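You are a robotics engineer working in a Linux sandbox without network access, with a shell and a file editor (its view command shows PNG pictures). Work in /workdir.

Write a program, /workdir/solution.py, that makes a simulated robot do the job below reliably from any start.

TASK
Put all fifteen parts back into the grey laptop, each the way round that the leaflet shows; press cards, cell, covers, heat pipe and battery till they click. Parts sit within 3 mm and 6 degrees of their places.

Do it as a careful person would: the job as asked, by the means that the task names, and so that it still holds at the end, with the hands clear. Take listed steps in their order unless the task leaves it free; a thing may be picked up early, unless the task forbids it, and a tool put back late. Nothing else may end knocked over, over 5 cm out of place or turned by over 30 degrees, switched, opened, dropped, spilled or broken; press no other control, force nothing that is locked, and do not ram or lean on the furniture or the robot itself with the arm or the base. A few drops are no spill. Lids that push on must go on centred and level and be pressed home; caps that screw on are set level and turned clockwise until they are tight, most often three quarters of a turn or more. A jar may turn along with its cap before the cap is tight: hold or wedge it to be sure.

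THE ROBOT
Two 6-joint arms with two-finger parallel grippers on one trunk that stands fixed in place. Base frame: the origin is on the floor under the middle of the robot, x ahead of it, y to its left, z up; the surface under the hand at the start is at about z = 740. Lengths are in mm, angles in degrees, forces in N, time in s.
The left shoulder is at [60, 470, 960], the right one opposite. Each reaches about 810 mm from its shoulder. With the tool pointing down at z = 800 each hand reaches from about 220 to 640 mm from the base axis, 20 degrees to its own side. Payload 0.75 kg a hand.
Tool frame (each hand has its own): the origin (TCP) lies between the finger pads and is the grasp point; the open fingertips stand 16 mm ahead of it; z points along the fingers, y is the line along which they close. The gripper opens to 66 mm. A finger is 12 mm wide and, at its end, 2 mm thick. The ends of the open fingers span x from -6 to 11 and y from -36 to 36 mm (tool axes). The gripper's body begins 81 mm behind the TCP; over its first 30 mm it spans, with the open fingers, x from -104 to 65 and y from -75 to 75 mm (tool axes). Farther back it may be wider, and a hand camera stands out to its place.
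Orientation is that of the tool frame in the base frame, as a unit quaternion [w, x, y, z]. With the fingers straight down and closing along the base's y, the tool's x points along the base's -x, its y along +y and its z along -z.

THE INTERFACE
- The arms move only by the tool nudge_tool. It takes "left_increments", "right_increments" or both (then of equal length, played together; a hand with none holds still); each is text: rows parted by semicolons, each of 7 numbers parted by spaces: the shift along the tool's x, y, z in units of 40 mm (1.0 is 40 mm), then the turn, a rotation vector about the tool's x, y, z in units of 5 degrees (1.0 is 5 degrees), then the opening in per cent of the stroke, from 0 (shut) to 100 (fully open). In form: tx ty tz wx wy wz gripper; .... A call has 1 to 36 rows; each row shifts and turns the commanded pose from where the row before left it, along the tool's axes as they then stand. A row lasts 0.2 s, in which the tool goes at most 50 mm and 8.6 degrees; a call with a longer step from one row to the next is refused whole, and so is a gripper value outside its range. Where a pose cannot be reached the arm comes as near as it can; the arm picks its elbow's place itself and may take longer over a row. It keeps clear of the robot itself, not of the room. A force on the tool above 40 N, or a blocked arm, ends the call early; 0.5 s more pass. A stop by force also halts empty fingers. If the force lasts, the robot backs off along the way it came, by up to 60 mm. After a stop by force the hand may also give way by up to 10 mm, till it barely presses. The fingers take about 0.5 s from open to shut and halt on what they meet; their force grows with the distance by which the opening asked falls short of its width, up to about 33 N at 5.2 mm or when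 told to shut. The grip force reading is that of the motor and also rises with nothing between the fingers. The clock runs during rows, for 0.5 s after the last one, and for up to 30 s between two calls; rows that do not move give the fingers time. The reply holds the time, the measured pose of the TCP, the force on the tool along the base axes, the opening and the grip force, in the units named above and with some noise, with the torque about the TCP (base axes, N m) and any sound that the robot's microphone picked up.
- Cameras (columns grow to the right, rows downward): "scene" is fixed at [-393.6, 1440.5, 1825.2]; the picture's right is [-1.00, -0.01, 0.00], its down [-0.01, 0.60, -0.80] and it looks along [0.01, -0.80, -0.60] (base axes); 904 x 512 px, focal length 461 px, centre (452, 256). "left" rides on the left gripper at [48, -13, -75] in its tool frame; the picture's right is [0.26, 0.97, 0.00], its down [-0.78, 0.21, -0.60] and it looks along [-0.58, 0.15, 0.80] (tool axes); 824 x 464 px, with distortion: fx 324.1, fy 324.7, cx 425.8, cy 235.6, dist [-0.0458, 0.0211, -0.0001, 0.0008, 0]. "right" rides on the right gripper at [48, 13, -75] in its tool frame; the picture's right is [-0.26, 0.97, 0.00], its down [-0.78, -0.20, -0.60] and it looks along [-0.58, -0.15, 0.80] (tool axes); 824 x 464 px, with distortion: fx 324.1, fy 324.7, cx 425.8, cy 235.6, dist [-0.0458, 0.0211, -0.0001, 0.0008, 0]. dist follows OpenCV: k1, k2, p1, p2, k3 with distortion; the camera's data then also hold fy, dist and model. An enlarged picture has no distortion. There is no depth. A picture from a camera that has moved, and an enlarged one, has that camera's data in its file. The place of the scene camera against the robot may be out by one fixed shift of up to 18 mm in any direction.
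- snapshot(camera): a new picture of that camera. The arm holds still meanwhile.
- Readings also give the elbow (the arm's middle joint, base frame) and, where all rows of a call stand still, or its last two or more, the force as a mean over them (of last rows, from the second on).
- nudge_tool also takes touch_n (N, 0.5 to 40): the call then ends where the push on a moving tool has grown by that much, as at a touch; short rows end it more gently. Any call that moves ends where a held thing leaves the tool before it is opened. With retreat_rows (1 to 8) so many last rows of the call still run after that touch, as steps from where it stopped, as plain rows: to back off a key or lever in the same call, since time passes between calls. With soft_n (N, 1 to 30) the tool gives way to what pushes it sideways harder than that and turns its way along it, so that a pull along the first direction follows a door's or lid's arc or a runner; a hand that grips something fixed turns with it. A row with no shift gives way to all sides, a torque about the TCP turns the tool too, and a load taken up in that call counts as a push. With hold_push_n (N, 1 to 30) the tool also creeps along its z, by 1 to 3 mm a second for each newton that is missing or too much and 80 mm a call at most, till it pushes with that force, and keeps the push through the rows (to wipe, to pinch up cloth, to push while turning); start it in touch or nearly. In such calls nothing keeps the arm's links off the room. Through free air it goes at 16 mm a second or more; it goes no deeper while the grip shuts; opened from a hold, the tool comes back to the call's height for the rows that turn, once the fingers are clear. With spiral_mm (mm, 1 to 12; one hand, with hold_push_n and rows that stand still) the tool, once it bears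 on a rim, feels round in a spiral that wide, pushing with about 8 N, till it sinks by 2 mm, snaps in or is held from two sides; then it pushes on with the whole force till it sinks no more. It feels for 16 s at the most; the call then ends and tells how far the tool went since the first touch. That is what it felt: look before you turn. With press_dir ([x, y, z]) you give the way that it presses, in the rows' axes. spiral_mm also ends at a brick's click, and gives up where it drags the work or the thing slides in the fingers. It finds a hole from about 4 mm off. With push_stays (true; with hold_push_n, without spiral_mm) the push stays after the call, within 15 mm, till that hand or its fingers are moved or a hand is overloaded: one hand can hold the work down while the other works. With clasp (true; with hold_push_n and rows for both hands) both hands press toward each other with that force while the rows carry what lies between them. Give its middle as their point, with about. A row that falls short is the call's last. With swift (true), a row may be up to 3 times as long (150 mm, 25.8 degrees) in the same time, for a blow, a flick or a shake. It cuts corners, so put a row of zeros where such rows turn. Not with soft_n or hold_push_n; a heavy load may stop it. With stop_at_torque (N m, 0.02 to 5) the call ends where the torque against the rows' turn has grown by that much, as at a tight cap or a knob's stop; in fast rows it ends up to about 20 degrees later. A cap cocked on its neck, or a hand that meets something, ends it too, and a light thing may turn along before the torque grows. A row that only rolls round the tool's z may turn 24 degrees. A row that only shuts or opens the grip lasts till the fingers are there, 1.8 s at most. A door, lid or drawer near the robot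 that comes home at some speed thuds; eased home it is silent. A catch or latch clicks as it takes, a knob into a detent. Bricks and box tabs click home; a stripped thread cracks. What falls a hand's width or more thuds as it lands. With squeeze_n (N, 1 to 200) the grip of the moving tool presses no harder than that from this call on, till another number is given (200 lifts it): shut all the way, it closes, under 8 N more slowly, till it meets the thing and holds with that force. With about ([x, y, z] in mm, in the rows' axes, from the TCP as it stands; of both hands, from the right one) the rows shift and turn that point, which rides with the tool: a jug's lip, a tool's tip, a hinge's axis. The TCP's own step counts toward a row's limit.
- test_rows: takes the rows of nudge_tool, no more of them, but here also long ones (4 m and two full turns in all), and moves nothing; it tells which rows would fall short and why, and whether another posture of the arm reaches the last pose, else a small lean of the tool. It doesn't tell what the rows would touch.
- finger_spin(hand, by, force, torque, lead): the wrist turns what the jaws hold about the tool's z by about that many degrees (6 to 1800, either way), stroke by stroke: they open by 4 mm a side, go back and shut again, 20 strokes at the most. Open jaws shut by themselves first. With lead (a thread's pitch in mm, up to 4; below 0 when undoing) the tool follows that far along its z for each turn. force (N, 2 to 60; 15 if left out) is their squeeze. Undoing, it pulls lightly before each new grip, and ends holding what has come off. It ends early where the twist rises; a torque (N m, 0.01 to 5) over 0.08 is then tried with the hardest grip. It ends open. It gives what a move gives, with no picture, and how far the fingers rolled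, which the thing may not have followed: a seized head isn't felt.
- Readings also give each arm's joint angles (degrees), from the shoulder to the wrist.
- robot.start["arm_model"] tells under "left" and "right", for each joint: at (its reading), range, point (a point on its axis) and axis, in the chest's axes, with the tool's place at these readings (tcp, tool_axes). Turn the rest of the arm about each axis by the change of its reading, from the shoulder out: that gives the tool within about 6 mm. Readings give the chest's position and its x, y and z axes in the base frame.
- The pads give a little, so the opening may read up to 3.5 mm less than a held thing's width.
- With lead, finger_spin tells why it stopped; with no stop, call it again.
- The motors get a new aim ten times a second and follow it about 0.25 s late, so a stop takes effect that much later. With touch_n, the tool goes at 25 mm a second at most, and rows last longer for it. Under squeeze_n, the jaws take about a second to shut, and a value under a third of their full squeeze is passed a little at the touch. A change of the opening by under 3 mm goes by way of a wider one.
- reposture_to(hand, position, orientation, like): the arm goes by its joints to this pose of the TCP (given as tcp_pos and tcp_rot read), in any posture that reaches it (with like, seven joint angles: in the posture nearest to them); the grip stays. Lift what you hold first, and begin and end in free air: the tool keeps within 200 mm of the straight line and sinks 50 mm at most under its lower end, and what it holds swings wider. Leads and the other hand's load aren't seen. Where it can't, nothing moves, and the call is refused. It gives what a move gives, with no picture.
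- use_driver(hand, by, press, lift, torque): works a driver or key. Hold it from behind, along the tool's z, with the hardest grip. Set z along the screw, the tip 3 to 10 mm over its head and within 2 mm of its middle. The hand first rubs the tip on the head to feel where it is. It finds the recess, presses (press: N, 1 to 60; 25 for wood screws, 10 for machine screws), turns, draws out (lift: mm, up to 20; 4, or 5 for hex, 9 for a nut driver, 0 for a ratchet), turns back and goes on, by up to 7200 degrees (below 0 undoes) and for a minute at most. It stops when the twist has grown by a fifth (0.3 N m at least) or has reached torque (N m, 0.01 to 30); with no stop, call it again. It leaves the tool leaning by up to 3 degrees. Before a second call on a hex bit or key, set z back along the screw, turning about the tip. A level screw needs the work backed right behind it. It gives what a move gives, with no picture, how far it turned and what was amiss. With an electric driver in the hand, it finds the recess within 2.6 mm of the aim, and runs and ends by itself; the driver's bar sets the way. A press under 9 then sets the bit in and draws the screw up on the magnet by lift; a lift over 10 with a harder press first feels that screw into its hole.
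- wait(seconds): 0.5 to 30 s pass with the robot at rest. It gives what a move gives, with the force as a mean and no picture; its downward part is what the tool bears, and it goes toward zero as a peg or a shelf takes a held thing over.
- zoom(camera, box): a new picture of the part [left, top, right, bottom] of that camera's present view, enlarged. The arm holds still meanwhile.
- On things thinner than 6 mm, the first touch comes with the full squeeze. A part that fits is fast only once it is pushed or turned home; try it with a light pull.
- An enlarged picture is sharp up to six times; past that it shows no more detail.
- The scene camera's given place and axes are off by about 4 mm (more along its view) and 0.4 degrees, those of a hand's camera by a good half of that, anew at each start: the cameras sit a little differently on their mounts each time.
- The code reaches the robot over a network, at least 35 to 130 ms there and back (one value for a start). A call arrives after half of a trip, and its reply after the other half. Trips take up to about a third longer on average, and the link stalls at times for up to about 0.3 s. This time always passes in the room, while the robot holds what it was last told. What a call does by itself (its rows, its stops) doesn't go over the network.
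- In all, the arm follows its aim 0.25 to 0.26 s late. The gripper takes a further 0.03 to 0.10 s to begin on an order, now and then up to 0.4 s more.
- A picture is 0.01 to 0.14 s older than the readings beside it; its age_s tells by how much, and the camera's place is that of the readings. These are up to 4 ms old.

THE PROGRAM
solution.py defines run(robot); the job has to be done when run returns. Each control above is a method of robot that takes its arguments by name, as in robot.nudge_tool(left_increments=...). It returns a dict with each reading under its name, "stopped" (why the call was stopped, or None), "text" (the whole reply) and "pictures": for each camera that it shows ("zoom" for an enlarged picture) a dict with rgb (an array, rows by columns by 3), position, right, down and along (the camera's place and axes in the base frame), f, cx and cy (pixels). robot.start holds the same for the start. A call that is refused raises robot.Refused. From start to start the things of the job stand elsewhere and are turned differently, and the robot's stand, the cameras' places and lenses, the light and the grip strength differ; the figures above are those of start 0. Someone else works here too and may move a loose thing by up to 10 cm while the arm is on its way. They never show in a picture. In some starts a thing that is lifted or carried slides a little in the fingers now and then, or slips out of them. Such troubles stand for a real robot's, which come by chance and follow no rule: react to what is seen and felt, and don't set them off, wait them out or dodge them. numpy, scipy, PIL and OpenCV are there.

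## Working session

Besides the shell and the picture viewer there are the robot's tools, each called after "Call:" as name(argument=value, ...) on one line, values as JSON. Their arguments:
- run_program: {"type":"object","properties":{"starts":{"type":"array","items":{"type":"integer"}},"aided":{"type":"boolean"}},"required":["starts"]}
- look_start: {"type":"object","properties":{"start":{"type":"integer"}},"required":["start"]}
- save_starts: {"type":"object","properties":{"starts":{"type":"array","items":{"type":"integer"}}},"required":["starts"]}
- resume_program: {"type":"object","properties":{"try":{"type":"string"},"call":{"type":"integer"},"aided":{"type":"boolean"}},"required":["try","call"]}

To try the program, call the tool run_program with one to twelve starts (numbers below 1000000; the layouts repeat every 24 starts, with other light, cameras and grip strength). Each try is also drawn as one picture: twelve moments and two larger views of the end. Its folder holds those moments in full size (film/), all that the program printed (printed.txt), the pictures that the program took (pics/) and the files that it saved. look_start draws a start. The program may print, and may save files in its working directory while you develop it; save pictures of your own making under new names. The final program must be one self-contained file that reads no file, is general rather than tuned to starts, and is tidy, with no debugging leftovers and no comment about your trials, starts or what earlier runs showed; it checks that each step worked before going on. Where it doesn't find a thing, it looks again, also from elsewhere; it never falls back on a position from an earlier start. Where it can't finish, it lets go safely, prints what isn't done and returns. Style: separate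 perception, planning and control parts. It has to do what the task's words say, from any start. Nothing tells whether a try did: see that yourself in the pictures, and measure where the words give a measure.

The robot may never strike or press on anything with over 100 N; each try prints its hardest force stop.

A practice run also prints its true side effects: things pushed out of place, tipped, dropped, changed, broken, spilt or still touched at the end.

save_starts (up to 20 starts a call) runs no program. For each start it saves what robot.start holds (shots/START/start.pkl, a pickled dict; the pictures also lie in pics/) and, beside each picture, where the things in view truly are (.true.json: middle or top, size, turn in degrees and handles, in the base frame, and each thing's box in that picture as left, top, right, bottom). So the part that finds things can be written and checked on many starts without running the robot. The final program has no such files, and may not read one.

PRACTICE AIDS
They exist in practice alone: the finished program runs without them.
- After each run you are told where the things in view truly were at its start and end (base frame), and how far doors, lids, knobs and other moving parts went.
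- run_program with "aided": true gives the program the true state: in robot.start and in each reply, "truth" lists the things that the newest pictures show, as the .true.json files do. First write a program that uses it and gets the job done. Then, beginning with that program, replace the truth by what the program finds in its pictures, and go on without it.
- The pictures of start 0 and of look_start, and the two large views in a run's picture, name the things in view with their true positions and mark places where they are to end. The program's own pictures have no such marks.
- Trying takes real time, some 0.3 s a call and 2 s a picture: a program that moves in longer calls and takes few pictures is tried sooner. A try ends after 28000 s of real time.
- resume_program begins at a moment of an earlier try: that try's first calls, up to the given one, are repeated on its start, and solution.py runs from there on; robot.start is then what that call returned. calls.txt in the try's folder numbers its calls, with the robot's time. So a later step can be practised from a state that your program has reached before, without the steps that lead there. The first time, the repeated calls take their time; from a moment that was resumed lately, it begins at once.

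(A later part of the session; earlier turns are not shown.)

```bash
cd /workdir && cat src/55_grasp.py src/50_plan.py
```

```text
# ---------------------------------------------------------------- planning: grasps

PITCHES = (-33, -27, -21, -14, -7, 0, 7, 14, 21, 27, 32, 35, 37.5)
JAW_MARGIN = 4.5
TIPPINGS = (0, 5, 10, 15, 20, 25, 30, 35)
STOPOVER_COST = 6.0    # of setting a part down in the laptop, to take it with the other hand or another grasp
DRAG = 40.0            # how far a part that cannot be gripped is drawn over the table
EASY_REACH = 690.0     # the stretch up to which the bays are easy to fill


@dataclass(eq=False)
class Grasp:
    hold: Hold
    spot: np.ndarray    # between the fingertips, in the part's frame, with x along the sides that are held
    lean: np.ndarray    # the tool's pose in that spot's frame
    cost: float

    @functools.cache
    def part_tool(self, spin=0):
        """The tool's pose in the part's frame, with the jaws askew by spin."""
        return self.spot @ (turn(x=spin) if self.hold.rolls else turn(z=spin)) @ self.lean


@dataclass
class Pick:
    cost: float
    side: str = None
    grasp: Grasp = None
    spin: float = 0

    @property
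    def part_tool(self):
        return self.grasp.part_tool(self.spin)


@dataclass
class Put:
    cost: float
    lying: np.ndarray = None      # the part's pose in the laptop's frame
    standing: np.ndarray = None   # and its pose as it is let go, which may be tipped on an edge
    final: bool = False


def deviation(model, wanted, found):
    """How far a part is from a pose: sideways and upward (mm), and turned and tilted (degrees)."""
    error = inv(wanted) @ found
    turned = abs(wrap(yaw_of(error), model.period)) if model.period else 0.0
    return norm(error[:2, 3]), error[2, 3], turned, tilt_of(error)


def cheapest(options):
    return min(options, key=lambda option: option.cost)


def touching(heading, pitch, roll=0.0):
    """The tool with the lowest part of its fingertips on the origin."""
    lean = facing(heading, pitch) @ turn(x=roll)
    corners = apply(lean, FINGERTIP)
    share = np.clip(0.5 - pitch / 70, 0, 1)
    x, y, _ = (1 - share) * corners[0] + share * corners[1]
    return shift(-x, -y, -corners[:, 2].min()) @ lean


@functools.cache
def grasps_of(model):
    """The ways to hold a part; a thick one can also be held near its top."""
    return [Grasp(hold, shift(*hold.middle, hold.height + higher) @ turn(z=hold.heading) @ shift(x=offset),
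                  touching(flip, pitch),
                  hold.cost + ((pitch - 16) / 22) ** 2 + 3 * abs(offset) / model.radius + 2 * higher)
            for hold in model.holds for flip in (0, 180) for pitch in PITCHES
            for offset in np.unique(np.linspace(-hold.span, hold.span, 5))
            for higher in ((0, 2) if hold.height > 0 else (0,))]


def spins_for(model, hold):
    """The angles by which the jaws may stand askew; they turn the part straight as they shut."""
    if model.period == 0:
        return range(0, 360, 30)
    if hold.rolls:
        return 0, *range(-30, -9, 5), *range(10, 31, 5)
    if model is HEAT_PIPE or hold.width > 55:
        return (0,)
    return (0, -12, 12, -24, 24) if hold.width < 45 else (0, -12, 12)


def jaws_for(hold, skew=0.0):
    """The opening with which to come down round a part."""
    skew *= not hold.rolls
    return min(hold.width / math.cos(math.radians(skew)) + 2 * JAW_MARGIN + abs(skew) / 3, STROKE)


def tipped(model, lying, angle):
    """A part's pose in the laptop when it stands on its near edge, tipped toward the robot."""
    way = math.copysign(1, lying[1, 1])
    edge = shift(y=-way * model.prisms[0].outline[:, 1].max())
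    return lying @ edge @ turn(x=way * angle) @ inv(edge)


@functools.cache
def footprint(model):
    xs, ys = (np.linspace(-size / 2, size / 2, size // 2) for size in model.size[:2])
    return np.array(list(itertools.product(xs, ys, [0])))


class Errand:
    """The planner for bringing one part to its bay, directly or by way of a stopover."""

    def __init__(self, scene, part, bay):
        self.laptop, self.part, self.model, self.bay = scene.level, part, part.model, bay
        self.relief = Relief(scene, without=part)
        self.cradled = (part.pose[2, 3] > PEDESTAL - 3 and tilt_of(part.pose) < LEANING
                        and not scene.in_laptop(part.pose[:3, 3]))
        foot = apply(part.pose, footprint(self.model))
        sunk = np.median(self.relief.under(self.relief.heights, foot) - foot[:, 2])
        self.start = shift(z=max(sunk, 0)) @ part.pose
        seats = [bay.seat @ turn(z=spin) for spin in np.arange(0, 360, self.model.period or 90)]
        self.finals = [Put(angle / 2, seat, tipped(self.model, seat, angle), True)
                       for angle in TIPPINGS for seat in seats]

    def choose(self, puts, side, part_tool, width):
        """The best of some puts for a hand that holds the part so."""
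        if not puts:
            return Put(math.inf)
        tools = self.laptop @ np.array([put.standing for put in puts]) @ part_tool
        costs = self.relief.reach_costs(side, tools, width + 3) + [put.cost for put in puts]
        return replace(puts[costs.argmin()], cost=costs.min())

    def resting(self, place):
        """The put that lets the part lie over a place in the laptop, the dearer the less steadily; or None."""
        relief, foot = self.relief, footprint(self.model)
        points = apply(self.laptop @ place, foot)
        heights = relief.under(relief.heights, points)
        bearing_points = heights > heights.max() - 0.5
        if not relief.under(relief.firm, points[bearing_points]).all():
            return None
        border = relief.under(relief.near, apply(self.laptop @ place, foot * (1 + 3 / np.array(self.model.size))))
        margin = cv2.pointPolygonTest(cv2.convexHull(foot[bearing_points, :2].astype(np.float32)), (0, 0), True)
        if border.max() > heights.max() + 0.5 or margin < 7:
            return None
        lying = shift(z=heights.max() - LAPTOP_LEVEL) @ place
        return Put(STOPOVER_COST + max(0, min(*self.model.size[:2], 36) / 2 - margin), lying, lying)

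    def finishes(self):
        """The picks from which the part could go straight into its bay, cheapest first."""
        picks = []
        for side, grasp in itertools.product(SHOULDER, grasps_of(self.model)):
            put = self.choose(self.finals, side, grasp.part_tool(), grasp.hold.width)
            picks.append(Pick(grasp.cost + put.cost, side, grasp))
        return sorted((pick for pick in picks if pick.cost < math.inf), key=lambda pick: pick.cost)

    def stopovers(self):
        """Where the part could be set down, with the cost of going on from there."""
        spins, half_turn = [turn(z=yaw) for yaw in range(0, 180, 15)], turn(z=180)
        places = [shift(x, y) @ spin for x in range(-140, 141, 10) for y in range(-85, 86, 15) for spin in spins]
        puts = list(filter(None, map(self.resting, places)))
        puts += [Put(put.cost, put.lying @ half_turn, put.lying @ half_turn) for put in puts]
        if not puts or not self.finishes:
            return []
        lyings = self.laptop @ np.array([put.lying for put in puts])
        onward = np.min([pick.cost + self.taking(pick.side, lyings @ pick.grasp.part_tool(spin), pick.grasp.hold, spin)
                         for pick in self.finishes[:50] for spin in spins_for(self.model, pick.grasp.hold)], axis=0)
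        return [replace(put, cost=put.cost + cost) for cost, put in zip(onward, puts) if cost < math.inf]

    def best_put(self, side, part_tool, width, limit=math.inf):
        """Where a hand should bring the part that it holds so; what costs more than limit is of no interest."""
        best = self.choose(self.finals, side, part_tool, width)
        limit = min(limit, best.cost)
        if limit <= STOPOVER_COST:
            return best
        stopovers = [put for put in self.stopovers if put.cost < limit]
        return cheapest([best, self.choose(stopovers, side, part_tool, width)])

    def skew(self, spin):
        return spin if self.model.period else 0.0

    def taking(self, side, tools, hold, spin):
        """What it costs to take the part by a hold with the tool at these poses."""
        costs = self.relief.reach_costs(side, tools, jaws_for(hold, self.skew(spin)), hold.width)
        return costs + abs(self.skew(spin)) * np.clip(self.model.radius, 40, 100) / 200

    def picks(self, side, hold, spin):
        """The picks by one hand at a hold, with what each costs at the part's present place."""
        grasps = [grasp for grasp in grasps_of(self.model) if grasp.hold is hold]
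        costs = self.taking(side, self.start @ np.array([grasp.part_tool(spin) for grasp in grasps]), hold, spin)
        return [Pick(grasp.cost + cost, side, grasp, spin) for grasp, cost in zip(grasps, costs) if cost < math.inf]

    def best_pick(self, tried):
        """The hand and grasp with which to take the part: askew if need be, and unlike the picks already tried."""
        picks = [pick for side in SHOULDER for hold in self.model.holds for spin in spins_for(self.model, hold)
                 for pick in self.picks(side, hold, spin)]
        for pick, old in itertools.product(picks, tried):
            if pick.side == old.side and pick.grasp.hold is old.grasp.hold:
                pick.cost += 1.5 * math.exp(-norm(pick.part_tool[:3, 3] - old.part_tool[:3, 3]) / 8)
        best, weighed = Pick(math.inf), set()
        for pick in sorted(picks, key=lambda pick: pick.cost):
            if pick.cost < best.cost and (pick.side, pick.grasp) not in weighed:
                weighed.add((pick.side, pick.grasp))
                put = self.best_put(pick.side, pick.grasp.part_tool(), pick.grasp.hold.width, best.cost - pick.cost)
                pick.cost += put.cost
                best = cheapest([best, pick])
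        return best

    def badly_placed(self, pick, bearable):
        """Whether the part could be drawn away from a place that adds more than is bearable to the best pick's cost."""
        return (pick.cost > bearable and not self.cradled and bool(self.finishes)
                and pick.cost > self.finishes[0].cost + bearable)

    def crowding(self, pick, wider=0.0):
        opening = min(jaws_for(pick.grasp.hold, self.skew(pick.spin)) + wider, STROKE)
        return self.relief.crowding(self.start @ pick.part_tool, opening, pick.grasp.hold.width)

    def standoff(self, laptop_tool, width):
        """How far above a pose in the laptop's frame the fingertips would meet something."""
        return -self.relief.finger_room(self.laptop @ laptop_tool, width)

    def way_home(self):
        """The shift over the table that would bring the part to its bay, or None if it lies turned against it."""
        seat = self.laptop @ self.bay.seat
        return shift(*(seat - self.part.pose)[:2, 3]) if deviation(self.model, seat, self.part.pose)[2] < 8 else None

    def near_home(self, within):
        return self.way_home() is not None and norm(self.way_home()[:3, 3]) < within

    def widest_jaws(self, pick):
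        """The opening with which to come down round the part: wider than needed where there is room."""
        wider = 0
        while wider < 6 and abs(self.crowding(pick, wider + 4) - self.crowding(pick)) < 0.1:
            wider += 2
        return min(jaws_for(pick.grasp.hold, self.skew(pick.spin)) + wider, STROKE)


# ---------------------------------------------------------------- planning: pressing and dragging

@dataclass
class Touch:
    cost: float
    side: str
    part_tool: np.ndarray
    move: np.ndarray    # the shift over the table that the hand is to make in touch


@functools.cache
def leans():
    """The poses of the tool with its shut fingertips on the origin, and what each costs."""
    angles = list(itertools.product(range(0, 360, 15), (-45, -39) + PITCHES, (0, -15, 15, -28, 28, -40, 40)))
    return (np.array([touching(*angle) for angle in angles]),
            np.array([((pitch - 12) / 15) ** 2 + (roll / 15) ** 2 for _, pitch, roll in angles]))


def touch_spots(model, way):
    """Where a fingertip may bear on a part, as (cost, point): on its top, or behind it to push a thick one far."""
    half = np.array(model.size[:2]) / 2
    a, b = np.minimum(0.6 * half, 16)
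    tops = [(x, y, max(prism.high for prism in model.prisms
                       if cv2.pointPolygonTest(prism.outline.astype(np.float32), (x, y), True) > -4))
            for x, y in ((0, 0), (-a, 0), (a, 0), (0, -b), (0, b))]
    spots = [(3 * (top is not tops[0]), top) for top in tops if top[2] > tops[0][2] - 1.5]
    if tops[0][2] > 7 and norm(way) > DRAG / 2:
        spots.append((-5, (*-way / np.abs(way / (half + 6)).max(), 2)))
    return spots


def best_touch(errand, arm, move=np.eye(4)):
    """How to bear on a part with shut fingertips, if possible with the arm that is there."""
    poses, lean_costs = leans()
    spots, options = touch_spots(errand.model, (move[:3, 3] @ errand.start[:3, :3])[:2]), []
    for side, (cost, spot) in itertools.product(SHOULDER, spots):
        tools = shift(*apply(errand.start, spot)) @ poses
        turns = np.degrees(np.arccos(np.clip((tools[:, :3, :3] * arm.tool[:3, :3]).sum((1, 2)) / 2 - 0.5, -1, 1)))
        costs = cost + lean_costs + (turns / 60 if side == arm.side else 4) + np.maximum(*(
            errand.relief.reach_costs(side, shift(z=1) @ poses, 0) for poses in (tools, move @ tools)))
        options.append(Touch(costs.min(), side, inv(errand.start) @ tools[costs.argmin()], move))
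    return cheapest(options)


def best_drag(errand, arm):
    """How to draw a part by a fingertip into its bay, or by a clear way toward the middle of the arms' reach."""
    relief, foot = errand.relief, apply(errand.start, footprint(errand.model))
    moves = [shift(*apply(turn(z=angle), [DRAG, 0, 0])) for angle in range(0, 360, 20)]
    if errand.near_home(20):
        moves = [errand.way_home()]

    def awkwardness(move):
        middle = apply(move, errand.start[:3, 3])
        swept = np.vstack([foot + share * move[:3, 3] for share in (0.3, 0.6, 1)])
        blocked = max(0, -relief.room(relief.heights, swept) - 1)
        return abs(stretch(middle) - 450) + 3 * max(0, 320 - middle[0]) + 10 * blocked

    touches = (best_touch(errand, arm, move) for move in sorted(moves, key=awkwardness)[:3])
    return next((touch for touch in touches if touch.cost < math.inf), None)


def best_haul(scene):
    """How to draw the laptop nearer by its rim, under 4 cm from its first place; None if there is no need."""
    seats = apply(scene.level, [bay.seat[:3, 3] for bay in BAYS])
    others = np.vstack([np.empty((0, 3))] + [apply(part.pose, footprint(part.model)) for part in scene.loose])
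    clear, back = np.array(LAPTOP.size[:2]) / 2 + 3, shift(*(scene.first_place - scene.level)[:2, 3])
    moves = [shift(x, y) @ back for x in (0, -15, -25) for y in range(-28, 29, 7)]
    moves = [move for move in moves if (np.abs(apply(inv(move @ scene.level), others)[:, :2]) > clear).any(1).all()]
    move = min(moves, key=lambda move: stretch(apply(move, seats)).max(), default=np.eye(4))
    if stretch(seats).max() < max(EASY_REACH, stretch(apply(move, seats)).max() + 8):
        return None
    relief, grasps, options = Relief(scene), grasps_of(LAPTOP), []
    tools = scene.level @ np.array([grasp.part_tool() for grasp in grasps])
    off_line = np.abs(np.cross(tools[:, :3, 3] - scene.level[:3, 3], move[:3, 3])[:, 2]) / max(norm(move[:3, 3]), 1)
    for side in SHOULDER:
        costs = relief.reach_costs(side, shift(z=2) @ tools, jaws_for(LAPTOP.holds[0])) + strain(side, move @ tools)
        costs += off_line / 25 + [grasp.cost for grasp in grasps]
        options.append(Touch(costs.min(), side, grasps[costs.argmin()].part_tool(), move))
    return cheapest(options) if cheapest(options).cost < math.inf else None

# ---------------------------------------------------------------- planning: postures and paths

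PLATFORM_FRONT, PLATFORM_TOP, BASE_RADIUS = 174.0, 855.0, 100.0    # the robot's own body, with the room it keeps
# Points on the gripper's body, the block opposite its camera, the camera and the wrist, in the tool's frame.
GRIPPER = np.array([[x, y, z] for xs, ys, zs in (
    ((-35, -2, 30), np.linspace(-75, 75, 11), (-81, -111)), ((-104, -85, -60), (-24, -8, 8, 24), (-81, -125)),
    ((50, 70), np.linspace(-38, 38, 6), (-72, -125)), ((-45, 45), (-45, 45), (-200,)))
    for x in xs for y in ys for z in zs], float)
FINGER_SKIN = np.array([[x, y, 15.2 - back] for back in (0, 2, 5, 10, 20, 35) for y in (0, 1.5 + 0.38 * back)
                        for x in np.linspace(-0.9 - 0.32 * back, 9.1 + 0.21 * back, 5)])
FINGERTIP = FINGER_BLADE[[2, 0]]    # the two corners of a tip, the second on the camera's side
CARRYING_ROOM = 16.0
OVERSHOOT = 12.0    # how much higher a long move is aimed, since it may end too low
FOLD = np.array([0, -0.5, 1, 0, -0.5, 0])    # the change of the joints that draws the hand in


def leeway(q):
    """How far each joint is from its nearer limit."""
    return np.minimum(q - LOWEST_JOINTS, HIGHEST_JOINTS - q)


def strain(side, tools):
    """What poses of the tool cost the arm; infinite where it cannot take them or those just above them."""
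    room = np.minimum(leeway(inverse(side, tools)), leeway(inverse(side, shift(z=25) @ tools)))
    costs = ((1 - room / 12).clip(0) + 3 * (1 - room / 2).clip(0)).sum(-1)
    return np.where(room.min(-1) < 0, math.inf, costs)


def body_room(points):
    """How far a set of points stays from the robot's own body."""
    platform = np.maximum(points[..., 0] - PLATFORM_FRONT, points[..., 2] - PLATFORM_TOP)
    return np.minimum(platform, stretch(points) - BASE_RADIUS).min(-1)


def pose_error(tool, goal, point):
    """The shift of a point of the tool and the turn, in the base's axes, that take the tool to the goal."""
    return np.r_[apply(goal, point) - apply(tool, point), rotvec(goal @ inv(tool))]


def jacobian(side, q, point):
    tool = forward(side, q)
    return np.array([pose_error(tool, forward(side, q + 0.01 * axis), point) for axis in np.eye(6)]).T / 0.01


def nearest_posture(side, tool, near, point):
    """The posture for a pose of the tool; at the arm's limits the tool leans so that the point still gets there."""
    q = inverse(side, tool)
    if leeway(q).min() >= 0 and abs(q[5] - near[5]) < 120:
        return q
    return least_squares(lambda q: pose_error(forward(side, q), tool, point) * [1, 1, 1, 0.2, 0.2, 0.6],
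                         np.clip(near, LOWEST_JOINTS, HIGHEST_JOINTS), bounds=(LOWEST_JOINTS, HIGHEST_JOINTS)).x


def bearing(side, point):
    """The direction from an arm's shoulder to a point."""
    return math.degrees(math.atan2(point[1] - SHOULDER[side][1], point[0] - SHOULDER[side][0]))


def stretch(points):
    """How far points are from the nearer shoulder, seen from above."""
    return np.min([np.linalg.norm((points - shoulder)[..., :2], axis=-1) for shoulder in SHOULDER.values()], axis=0)


def viewpoint(side, mount, target, distance, heading):
    """A posture that shows target in the part of the picture above the fingers, from as steeply as it can."""
    upright = facing(heading, 16.0) @ shift(*-apply(mount, distance * np.array([0, -0.33, 0.94])))
    outward = bearing(side, target)
    for lean in (0, -10, 10, -20, 20, -30, -40):
        tool = shift(*target) @ turn(z=outward) @ turn(y=lean) @ turn(z=-outward) @ upright
        q = inverse(side, tool)
        if leeway(q).min() >= 0 and stretch(apply(tool, GRIPPER)).min() > BASE_RADIUS + 10:
            return q
    return None


def spaced(side, start, end, step):
    """Joint angles from start (left out) to end, so close that the tool goes step mm at most between them."""
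    for count in itertools.count(1):
        path = np.linspace(start, end, count + 1)
        tools = [forward(side, q) for q in path]
        moves = (inv(a) @ b for a, b in zip(tools, tools[1:]))
        if all(norm(move[:3, 3]) <= step and norm(rotvec(move)) <= step * 0.18 for move in moves):
            return list(path[1:])


def raised(side, q, height):
    """The posture with the hand so much higher, by the shoulder alone."""
    reach = norm(forward(side, q)[:2, 3] - SHOULDER[side][:2])
    return q - np.eye(6)[1] * np.degrees(height / reach)


class Relief:
    """The heights of everything that the hands could meet, on a millimetre grid."""
    CORNER, CELLS = np.array([0, -850]), np.array([1100, 1700])

    def __init__(self, scene, without=None):
        self.heights = np.full(self.CELLS[::-1], TABLE - 10, np.float32)
        self.firm = np.zeros(self.CELLS[::-1], np.uint8)    # where a part could be laid on top
        posts = LAPTOP_RIM + [post for bay in BAYS for post in bay.guides]
        shapes = [(apply(scene.level, prism.corners()), 1) for prism in scene.laptop_prisms()]
        shapes += [(apply(scene.level, post.corners()), 0) for post in posts]
        shapes += [(apply(part.pose, prism.corners()), 0) for part in scene.loose if part is not without
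                   for prism in part.model.prisms]
        shapes += [(corners, 0) for corners in scene.surroundings()]
        for corners, firm in sorted(shapes, key=lambda shape: shape[0][:, 2].max()):
            paint(self.heights, corners[:, :2] - self.CORNER, float(corners[:, 2].max()))
            paint(self.firm, corners[:, :2] - self.CORNER, firm)
        self.near = cv2.dilate(self.heights, np.ones((3, 3)))
        self.around = np.maximum(cv2.dilate(self.heights, np.ones((17, 17))), PEDESTAL)
        self.around[:, :int(PLATFORM_FRONT - self.CORNER[0])] = PLATFORM_TOP
        for x, y, z in SHOULDER.values():
            paint(self.around, disc(x, y, BASE_RADIUS, 0, 0, GREY).outline - self.CORNER, z + 100)

    def under(self, grid, points):
        cells = np.clip(np.round(points[..., :2]).astype(int) - self.CORNER, 0, self.CELLS - 1)
        return grid[cells[..., 1], cells[..., 0]]

    def room(self, heights, points):
        return (points[..., 2] - self.under(heights, points)).min(-1)

    def finger_room(self, tools, opening):
        return self.room(self.near, apply_each(tools, np.vstack(finger_pieces(opening, [FINGER_SKIN]))))

    def crowding(self, tools, opening, width=None):
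        """What it costs to have the hand at poses and to shut it there to a width; infinite if it hits something."""
        gripper = apply_each(tools, GRIPPER)
        fingers, body = self.finger_room(tools, opening), self.room(self.around, gripper)
        costs = (0.8 - fingers).clip(0) + 6 * (-1 - fingers).clip(0) + (9 - body).clip(0) / 3
        costs += (16 - body_room(gripper)).clip(0) / 4
        if width:
            shutting = np.minimum(self.finger_room(tools, width + 1), self.finger_room(tools, (width + opening) / 2))
            costs += 8 * (np.minimum(fingers, 0.5) - shutting - 0.5).clip(0)
        return np.where((fingers < -2.5) | (body < 3), math.inf, costs)

    def reach_costs(self, side, tools, opening, width=None):
        """Strain and crowding together, for many poses of the tool."""
        costs = strain(side, tools)
        costs[costs < math.inf] += self.crowding(tools[costs < math.inf], opening, width)
        return costs


def route(side, start, end, relief, load, step):
    """A low path between two postures that keeps the hand and its load (points in the tool's frame) clear."""
    points, plain = np.vstack([GRIPPER, load]), np.array([start] + spaced(side, start, end, step))
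    arch = np.sin(np.linspace(0, np.pi, len(plain))).clip(0) ** 0.6
    options = []
    for fold in (0, 12, 25, 45, -15):
        path = np.clip(plain + fold * arch[:, None] * FOLD, LOWEST_JOINTS, HIGHEST_JOINTS)
        lifts = np.zeros(len(path))
        for k, q in enumerate(path):
            while lifts[k] < 400 and relief.room(
                    relief.around, apply(forward(side, raised(side, q, lifts[k])), points)) < CARRYING_ROOM:
                lifts[k] += 4 + lifts[k] / 10
        lifts = np.max([np.r_[lifts[1:], 0], lifts, np.r_[0, lifts[:-1]]], axis=0)
        lifts = np.minimum(np.maximum.accumulate(lifts), np.maximum.accumulate(lifts[::-1])[::-1])
        options.append((lifts.max() + abs(fold), [raised(side, q, lift) for q, lift in zip(path, lifts)]))
        if lifts.max() < 25:
            break
    return [raised(side, q, OVERSHOOT) for q in min(options, key=lambda option: option[0])[1] + [end]]
```

```bash
cd /workdir && cat src/60_control.py src/30_vision.py
```

```text
# ---------------------------------------------------------------- control

PLAY = np.array([0.3, 2.7, 0.55, 0.42, 0.5, 0.6])          # how far a joint's aim must swing back before it reverses
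SCATTER = np.array([0.08, 0.1, 0.08, 0.15, 0.12, 0.2])     # by how much a joint misses a small step
STIFFNESS = np.array([43, 265, 227, 10.4, 37, 10.4])       # N m per radian
ALL_JOINTS, SHOULDER_ONLY = np.ones(6, bool), np.arange(6) == 1
WIDE_FRAME, FULL_FRAME = [190, 0, 660, 264], [0, 0, 824, 464]


class Link:
    """The way to the robot's controls. It listens for the catches: latched tells that one took and has not let go."""

    def __init__(self, robot):
        self.robot, self.latched = robot, False

    def call(self, control, **arguments):
        try:
            reply = getattr(self.robot, control)(**arguments)
        except self.robot.Refused as refusal:
            raise Trouble(f'refused: {refusal}') from refusal
        heard = str(reply.get('heard'))
        self.latched = (self.latched or 'snap' in heard) and 'pop' not in heard
        return reply


class Arm:
    """One arm with its gripper and camera. Poses and joint angles are true ones: readings plus offsets."""

    def __init__(self, link, side):
        self.link, self.side = link, side
        self.offsets = np.zeros(6)
        self.take_readings(link.robot.start)
        self.aim, self.opening = self.read.copy(), STROKE
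        self.sag = np.array([0.05, -0.9, 0.5, 0.0, 0.0, 0.0])    # aim less reading in the middle of the play
        self.way = np.zeros(6)                                   # the way each joint last moved
        self.halted = False
        self.mount = inv(forward(side, self.read)) @ camera_pose(link.robot.start['pictures'][side])

    def take_readings(self, reply):
        rotation = Rotation.from_quat(reply[self.side + '_tcp_rot'], scalar_first=True).as_matrix()
        self.read = inverse(self.side, pose(reply[self.side + '_tcp_pos'], rotation))
        self.gap = reply[self.side + '_finger_gap']

    def holds(self, width):
        return self.opening == 0 and self.gap > width / 2

    def grips(self, hold):
        """Whether the fingers have shut squarely on a hold; the pads give a little."""
        return hold.width - 3.3 < self.gap < hold.width + 1.5

    @property
    def joints(self):
        return self.read + self.offsets

    @property
    def tool(self):
        return forward(self.side, self.joints)

    def look(self, frame=FULL_FRAME):
        picture = self.link.call('zoom', camera=self.side, box=frame)['pictures']['zoom']
        return View(picture, self, self.read, self.gap)

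    def send(self, aims, rest=0):
        """Play aims for the joints as rows, and then some rows of rest."""
        steps = []
        for aim in aims:
            for q in spaced(self.side, self.aim, aim, 47.0):
                steps.append(inv(forward(self.side, self.aim)) @ forward(self.side, q))
                self.aim = q
        percent = self.opening / STROKE * 100
        rows = [' '.join(f'{value:.5f}' for value in (*step[:3, 3] / 40, *rotvec(step) / 5, percent))
                for step in steps + [np.eye(4)] * rest]
        for first in range(0, len(rows), 36):
            reply = self.link.call('nudge_tool', **{self.side + '_increments': ';'.join(rows[first:first + 36])})
            self.take_readings(reply)
            hitches = [reply['stopped']] + [text for name, text in reply.items() if 'out of reach' in name]
            if any(hitches):
                self.aim, self.halted = self.read + self.sag, True
                raise Trouble('; '.join(filter(None, hitches)))

    def regain(self):
        """After a stop the robot's aim is not known: give it a new one outright. The hand must be in free air."""
        if self.halted:
            self.aim = np.clip(self.read + self.sag, LOWEST_JOINTS, HIGHEST_JOINTS)
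            tool = forward(self.side, self.aim)
            self.take_readings(self.link.call(
                'reposture_to', hand=self.side, position=tool[:3, 3].tolist(), like=np.insert(self.aim, 2, 0).tolist(),
                orientation=Rotation.from_matrix(tool[:3, :3]).as_quat(scalar_first=True).tolist()))
            self.halted = False

    def follow(self, path, rest=1, moving=ALL_JOINTS, free=True):
        """Go through joint angles, leading the moving joints by their friction; free: the hand touches nothing."""
        aims, last, way = [], self.joints, np.zeros(6)
        for q in path:
            way = np.where(moving & (np.abs(q - last) > 0.02), np.sign(q - last), way)
            aims.append(np.where(moving, q - self.offsets, self.read) + self.sag + way * PLAY / 2)
            last = q
        self.send(aims, rest)
        self.way = np.where(way != 0, way, self.way)
        if free:
            lag = self.aim - self.read
            self.sag = np.where(way != 0, lag - way * PLAY / 2, np.clip(self.sag, lag - PLAY / 2, lag + PLAY / 2))

    def go(self, q, step=45.0, free=True):
        self.follow(spaced(self.side, self.joints, q, step), free=free)

    def reach(self, tool, point, step=20.0, free=True):
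        self.go(nearest_posture(self.side, tool, self.joints, point), step, free)

    def creep(self, goal, point, weights, tolerance, tries=4):
        """Bring the tool to a near pose, each time by the joints that promise the least miss.

        weights turns a pose_error into the misses that count, in mm. Returns the miss that is left.
        """
        for left in range(tries, -1, -1):
            miss = weights @ pose_error(self.tool, goal, point)
            if norm(miss) < tolerance or not left:
                break
            effects, options = weights @ jacobian(self.side, self.joints, point), []
            for choice in itertools.product((False, True), repeat=6):
                used = effects * choice
                step = np.linalg.solve(used.T @ used + 0.02 * np.eye(6), used.T @ miss)
                scatter = (SCATTER + 0.1 * PLAY * (step * self.way < 0)) * np.linalg.norm(used, axis=0)
                if ((self.joints + step > LOWEST_JOINTS - 3) & (self.joints + step < HIGHEST_JOINTS + 2)).all():
                    options.append((math.hypot(norm(miss - used @ step), norm(scatter)), np.array(choice), step))
            _, choice, step = min(options, key=lambda option: option[0])
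            if not choice.any():
                break
            self.follow([self.joints + step], moving=choice)
        return norm(miss)

    def rise(self, height, free=True):
        """Go up, or down, by the shoulder alone."""
        self.follow(spaced(self.side, self.joints, raised(self.side, self.joints, height), 6.0), 1, SHOULDER_ONLY, free)

    def haul(self, goal, point):
        """Drag something heavy to a pose, adding to the aim whatever the load holds the hand back by."""
        unloaded = self.sag
        try:
            for _ in range(5):
                if norm(pose_error(self.tool, goal, point)[:2]) > 4:
                    self.reach(goal, point, 6)
        finally:
            self.sag = unloaded
        self.follow([self.joints], free=False)

    def give(self, q, force, point):
        """How far the joints must aim beyond a posture for a point of the tool to push straight down."""
        return np.degrees(-np.degrees(jacobian(self.side, q, point)[2]) * force / 1000 / STIFFNESS)

    def lean(self, force, point, rest=1):
        """Push straight down with a point of the tool that already touches something."""
        aim = self.read + self.sag + SHOULDER_ONLY * PLAY / 2 + self.give(self.joints, force, point)
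        self.send(np.linspace(self.aim, aim, 3)[1:], rest)

    def stroke(self, move, force, point):
        """Draw a point of the tool that already touches something sideways, pushing down all the while."""
        start, lead = self.tool, np.zeros(3)
        for _ in range(4):
            left = (move - pose_error(start, self.tool, point)[:3]) * [1, 1, 0]
            if norm(left) < 0.7 + norm(move) / 8:
                return
            path = [nearest_posture(self.side, shift(*lead + share * left) @ start, self.joints, point)
                    for share in np.linspace(0, 1, 2 + int(norm(left) / 5))]
            self.follow([q + self.give(q, force, point) for q in path], free=False)
            lead += left

    def set_opening(self, opening, rest=3):
        self.opening = float(np.clip(opening, 0, STROKE))
        self.send([], rest)

# ---------------------------------------------------------------- perception: pictures and edges

FAINT = 7.0         # the step in brightness from which an edge counts
BLEACHED = 238.0    # the brightness from which a picture shows little more than white
# Where a fit starts from, as shares of its reach.
SCATTERED = np.vstack([np.zeros(6), 2 * qmc.Halton(6, seed=0).random(47) - 1]) * [1, 1, 0.5, 0.4, 0.4, 0.6]


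def camera_pose(picture):
    axes = np.array([picture['right'], picture['down'], picture['along']]).T
    return pose(picture['position'], Rotation.from_matrix(axes).as_matrix())


def lens_matrix(picture):
    f = picture['f']
    return np.array([[f, 0, picture['cx'] - 0.5], [0, picture.get('fy', f), picture['cy'] - 0.5], [0, 0, 1]])


def project(lens, camera_thing, points):
    rays = apply(camera_thing, points) @ lens.T
    return rays[..., :2] / np.maximum(rays[..., 2:], 2.0)


def sample(image, pixels, mode=cv2.INTER_LINEAR, beyond=0):
    return cv2.remap(image, np.ascontiguousarray(pixels, np.float32), None, mode, borderValue=beyond)


def paint(image, pixels, value):
    cv2.fillConvexPoly(image, cv2.convexHull((np.clip(pixels, -8000, 8000) * 16).astype(np.int32)), value, shift=4)


class View:
    """An undistorted picture from a hand's camera, with the state of the arm that took it."""

    def __init__(self, picture, arm, joints, gap):
        self.image, self.lens = np.asarray(picture['rgb'], np.float32), lens_matrix(picture)
        self.arm, self.joints, self.gap = arm, joints, gap
        self.locate()

    def locate(self):
        """Work out the camera's pose and what the fingers hide from the arm's present calibration."""
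        self.tool = forward(self.arm.side, self.joints + self.arm.offsets)
        self.camera = self.tool @ self.arm.mount
        hidden = np.zeros(self.image.shape[:2], np.uint8)
        for piece in finger_pieces(self.gap):
            paint(hidden, project(self.lens, inv(self.arm.mount), piece), 1)
        self.hidden = cv2.dilate(hidden, np.ones((7, 7)))

    def pixels(self, world_thing, points):
        return project(self.lens, inv(self.camera) @ world_thing, points)

    def labels(self, prisms, world_thing, covers=()):
        """Per pixel, the number of the prism seen there: -1 for none, -2 where something is in the way."""
        labels = np.full(self.hidden.shape, -1, np.int16)
        for k in np.argsort([prism.high for prism in prisms], kind='stable'):
            paint(labels, self.pixels(world_thing, prisms[k].corners()), int(k))
        for model, world_cover in covers:
            for prism in model.prisms:
                paint(labels, self.pixels(world_cover, prism.corners()), -2)
        labels[self.hidden > 0] = -2
        return labels


@dataclass
class Edges:
    """Points on the edges that a thing should show in a picture."""
    points: np.ndarray
    pixels: np.ndarray
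    normals: np.ndarray
    contrasts: np.ndarray   # expected colour step from outside to inside; zero where it is unknown
    insides: np.ndarray     # the colour that the picture shows inside
    lines: np.ndarray       # whether it is a thin line rather than a step
    lengths: np.ndarray


def expected_edges(view, prisms, world_thing, covers=()):
    labels = view.labels(prisms, world_thing, covers)
    eye = (inv(world_thing) @ view.camera)[:3, 3]
    spacing = 3 * abs(eye[2]) / view.lens[0, 0]
    colours = np.array([prism.colour for prism in prisms], float)
    rows = []
    for k, prism in enumerate(prisms):
        if prism.border is None:
            continue
        sides = np.roll(prism.outline, -1, 0) - prism.outline
        lengths = np.linalg.norm(sides, axis=1)
        counts = np.maximum(1, lengths // spacing).astype(int)
        side = np.repeat(np.arange(len(sides)), counts)
        share = (np.arange(len(side)) - (np.cumsum(counts) - counts)[side] + 0.5) / counts[side]
        start, along = prism.outline[side], sides[side] / lengths[side, None]
        flank = ((eye[:2] - start) * along[:, ::-1] * [1, -1]).sum(1) > 0
        height = np.where(flank & (colours[k].mean() < 135), prism.low, prism.high)
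        rows.append(np.c_[start + share[:, None] * sides[side], height, along, np.zeros(len(side)),
                          np.full(len(side), k), (lengths / counts)[side], flank & (height > prism.low + 0.5)])
    rows = np.vstack(rows)
    points, owner, rim = rows[:, :3], rows[:, 6].astype(int), rows[:, 8] > 0
    pixels = view.pixels(world_thing, points)
    along = view.pixels(world_thing, points + 0.1 * rows[:, 3:6]) - pixels
    normals = along[:, ::-1] * [-1, 1] / np.linalg.norm(along, axis=1, keepdims=True).clip(1e-9)
    across = pixels[:, None] + np.array([-1.5, 2, 5])[:, None] * normals[:, None]
    inner, outer, far = sample(labels, across, cv2.INTER_NEAREST, -2).T
    lines = np.array([prism.border == 'line' for prism in prisms])[owner]
    beside = np.where((rim & (outer == owner))[:, None], 0.6 * colours[owner], colours[outer.clip(0)])
    contrasts = np.where(lines[:, None], 100, np.where((outer >= 0)[:, None], colours[owner] - beside, 0))
    bleached = (sample(view.image, across[:, :2]).mean(2).min(1) > BLEACHED) & (np.abs(contrasts).max(1) < 60)
    distinct = (outer == -1) | ((np.abs(contrasts).max(1) > 12) & ~bleached)
    shown = (inner == owner) & (outer != -2) & (far != -2) & distinct
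    for k in np.unique(owner[shown & (outer == -1)]):
        seen = view.image[::3, ::3][labels[::3, ::3] == k]
        if len(seen) and likeness(seen := np.median(seen, axis=0), colours[k]) > 0.005:
            colours[k] = seen
    return Edges(*(values[shown] for values in (points, pixels, normals, contrasts, colours[owner], lines, rows[:, 7])))


def likeness(colours, others):
    """From 1 for equal colours down to 0; a change of hue counts for more than light and shade."""
    ratios = np.log((colours + 25) / (others + 25))
    shade = ratios.mean(-1, keepdims=True)
    return 1 / (1 + (shade[..., 0] / 0.5) ** 2 + ((ratios - shade) ** 2).sum(-1) / 0.14 ** 2) ** 2


def measure_edges(image, edges, reach):
    """The likeliest places of each edge within reach: how many pixels farther out, and how likely (0 to 1)."""
    steps = np.arange(-math.ceil(reach) - 3, math.ceil(reach) + 3.1, 0.5)
    line = edges.pixels[:, None] + steps[None, :, None] * edges.normals[:, None]
    aside = (edges.normals[:, ::-1] * [1, -1])[:, None]
    profile = sum(sample(image, line + s * aside) for s in (-1.5, -0.5, 0.5, 1.5)) / 4
    deep, inner, centre, outer, beyond = (profile[:, 5 + k:len(steps) - 5 + k] for k in (-5, -2, 0, 2, 5))
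    slopes = np.where(edges.lines[:, None, None], centre - np.maximum(deep, beyond), inner - outer)
    sizes = np.linalg.norm(edges.contrasts, axis=1, keepdims=True)
    strength = np.where(sizes > 0, np.einsum('nsc,nc->ns', slopes, edges.contrasts / sizes.clip(1e-6)),
                        np.linalg.norm(slopes, axis=2))
    before, middle, after = strength[:, :-2], strength[:, 1:-1], strength[:, 2:]
    peaks = (middle * ((middle >= before) & (middle > after))).clip(0)
    peaks *= np.where(sizes > 0, 1, likeness(deep[:, 1:-1], edges.insides[:, None]))
    row, best = np.arange(len(peaks))[:, None], np.argsort(-peaks)[:, :4]
    a, b, c, peaks = before[row, best], middle[row, best], after[row, best], peaks[row, best]
    offsets = steps[best + 6] + 0.25 * np.clip((a - c) / np.minimum(a - 2 * b + c, -1e-6), -1, 1)
    return offsets, np.clip(peaks / FAINT - 0.5, 0, 1) * np.sqrt(peaks / peaks[:, :1].clip(1e-6))


def align(image, lens, camera_thing, edges, reach, camera_guess, spread, starts=1):
    """The pose that best puts the edges on those in the image, held to the guess by its spread (mm, degrees).

    Also returns the share of the edges that the image bears out.
    """
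    rays = apply(camera_thing, edges.points)
    slant = (edges.normals * (lens[:2, 2] - edges.pixels)).sum(1)
    pull = np.c_[edges.normals * lens[0, 0], slant] / rays[:, 2:] @ camera_thing[:3, :3]
    slopes = np.c_[pull, np.radians(np.cross(edges.points, pull))]
    scale = lens[0, 0] / rays[:, 2]
    offsets, weights = measure_edges(image, edges, max(3.0, reach * np.median(scale)))
    back = inv(camera_thing) @ camera_guess
    home = np.r_[back[:3, 3], rotvec(back)]
    steps = SCATTERED[:starts] * np.minimum(2.5 * spread, 0.85 * reach / np.abs(slopes / scale[:, None]).max(0))
    for width in np.r_[np.geomspace(max(reach / 4, 0.4), 0.4, 5), 0.4]:
        tolerance = np.maximum(width * scale, 1.0)
        misses = offsets - (steps @ slopes.T)[..., None]
        shares = weights / (1 + np.square(np.square(misses / tolerance[:, None])))
        choice = shares.argmax(2)[..., None]
        share, target = (np.take_along_axis(values, choice, 2)[..., 0] for values in (shares, offsets[None]))
        weighted = slopes.T * (share * edges.lengths / 8 / (tolerance / 2.5) ** 2)[:, None]
        steps = np.linalg.solve(weighted @ slopes + np.diag(spread ** -2),
                                weighted @ target[..., None] + (home / spread ** 2)[:, None])[..., 0]
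    supports = share @ edges.lengths / edges.lengths.sum()
    best = np.argmax(supports - 0.004 * (((steps - home) / spread) ** 2).sum(1))
    return camera_thing @ shift(*steps[best, :3]) @ turn(*steps[best, 3:]), supports[best]


@dataclass
class Sighting:
    pose: np.ndarray
    support: float = 0.0    # the share of the expected edges that the picture shows
    length: float = 0.0     # the length of the expected edges


def fit(view, prisms, guess, spread, reach, covers=()):
    """Refine a thing's pose by its edges, which lie within reach (mm) of where the guess puts them."""
    camera_thing = camera_guess = inv(view.camera) @ guess
    for within, starts in ((reach, len(SCATTERED)), (max(reach / 2, 1.5), 12), (1.5, 1)):
        edges = expected_edges(view, prisms, view.camera @ camera_thing, covers)
        if len(edges.points) < 12:
            return Sighting(guess)
        camera_thing, support = align(view.image, view.lens, camera_thing, edges, within, camera_guess,
                                      np.array(spread, float), starts)
    return Sighting(view.camera @ camera_thing, support, edges.lengths.sum())


def colour_error(view, prisms, world_thing):
    """How far the colours seen on a thing are from its model's (0 is a match); only deep shade counts against it."""
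    labels = view.labels(prisms, world_thing)
    gains, squares, weights = np.geomspace(0.4, 1.6, 37), [], []
    for colour in {prism.colour for prism in prisms if np.ptp(prism.outline, axis=0).max() > 3}:
        seen = view.image[np.isin(labels, [k for k, prism in enumerate(prisms) if prism.colour == colour])]
        if len(seen) > 5:
            expected = np.minimum(np.outer(gains, np.add(colour, 25)), 250 + 25)
            squares.append((np.log((np.median(seen, axis=0) + 25) / expected) ** 2).mean(1))
            weights.append(len(seen) ** 0.5)
    if not weights:
        return 1.0
    return float(np.min(np.average(squares, axis=0, weights=weights) ** 0.5 + 0.2 * np.log(0.7 / gains).clip(0)))


# ---------------------------------------------------------------- perception: search

def edge_directions(image, blur, floor):
    """Per pixel, the edge's direction at twice its angle, as a complex number no longer than 1."""
    logs = np.log(image + 25)
    slopes = cv2.Sobel(logs, cv2.CV_32F, 1, 0, scale=1 / 8) + 1j * cv2.Sobel(logs, cv2.CV_32F, 0, 1, scale=1 / 8)
    doubled = (slopes ** 2).sum(2)
    sums = cv2.GaussianBlur(np.dstack([doubled.real, doubled.imag, (np.abs(slopes) ** 2).sum(2)]), (0, 0), blur)
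    return (sums[..., 0] + 1j * sums[..., 1]) / (sums[..., 2] + floor ** 2)


@functools.cache
def outline_of(model):
    """Points on a model's edges as seen from above, with their doubled directions, both as complex numbers."""
    cell = max(0.4, model.radius / 150)
    half = int(model.radius * 1.1 / cell) + 5
    image = np.full((2 * half + 1, 2 * half + 1, 3), 0 if model.prisms[0].colour[0] > 100 else 255, np.float32)
    for prism in sorted(model.prisms, key=lambda prism: prism.high):
        if np.ptp(prism.outline, axis=0).max() > 3:
            paint(image, prism.outline / cell + half, prism.colour)
    directions = edge_directions(image, 0.7, 0.03)
    rows, columns = np.nonzero(np.abs(directions) > 0.7)
    return ((columns - half) + 1j * (rows - half)) * cell, directions[rows, columns] / len(rows)


def candidates(view, model, plane, extent, swing, count):
    """Likely poses of a model that lies on a plane, within extent of its origin and swing of its turn."""
    cell = float(np.clip(max(model.radius / 30, max(extent) / 250), 0.9, 3.0))
    halves = [int((size + model.radius) / cell) + 3 for size in extent]
    fine = 2 if cell < 2 else 3
    xs, ys = [(np.arange(2 * half * fine) - (fine - 1) / 2) * cell / fine - half * cell for half in halves]
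    top = max(prism.high for prism in model.prisms) - 1
    pixels = view.pixels(plane, np.dstack([*np.meshgrid(xs, ys), np.full((len(ys), len(xs)), top)]))
    shown = cv2.erode(sample(1 - view.hidden, pixels, cv2.INTER_NEAREST), np.ones((2 * fine + 1, 2 * fine + 1)))
    field = (edge_directions(sample(view.image, pixels), 0.8 * fine, 0.035 / fine) * shown)[::fine, ::fine]
    shape = [scipy.fft.next_fast_len(n) for n in field.shape]
    spectrum = scipy.fft.fft2(field.astype(np.complex64), shape)
    points, directions = outline_of(model)
    step, margin = np.degrees(2.2 * cell / model.radius), int(model.radius / cell)
    swing = min(swing, model.period / 2)
    peaks = []
    for angle in np.linspace(-swing, swing, 1 + 2 * math.ceil(swing / step)):
        spin = np.exp(1j * np.radians(angle))
        template, turned = np.zeros(shape, np.complex64), points * spin / cell
        np.add.at(template, tuple(np.round([turned.imag, turned.real]).astype(int)), directions * spin ** 2)
        scores = scipy.fft.ifft2(spectrum * scipy.fft.fft2(template).conj()).real
        scores = scores[margin:field.shape[0] - margin, margin:field.shape[1] - margin]
        for _ in range(3):
            row, column = np.unravel_index(scores.argmax(), scores.shape)
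            peaks.append((scores[row, column], xs[(column + margin) * fine], ys[(row + margin) * fine], angle))
            scores[max(row - 8, 0):row + 9, max(column - 8, 0):column + 9] = -1
    chosen = []
    for score, x, y, angle in sorted(peaks, reverse=True):
        known = any(math.hypot(x - a, y - b) < 6 * cell and abs(wrap(angle - c, model.period or 1)) < 20
                    for a, b, c in chosen)
        if len(chosen) < count and score > 0.1 and not known:
            chosen.append((x, y, angle))
    return [plane @ shift(x, y) @ turn(z=angle) for x, y, angle in chosen]
```

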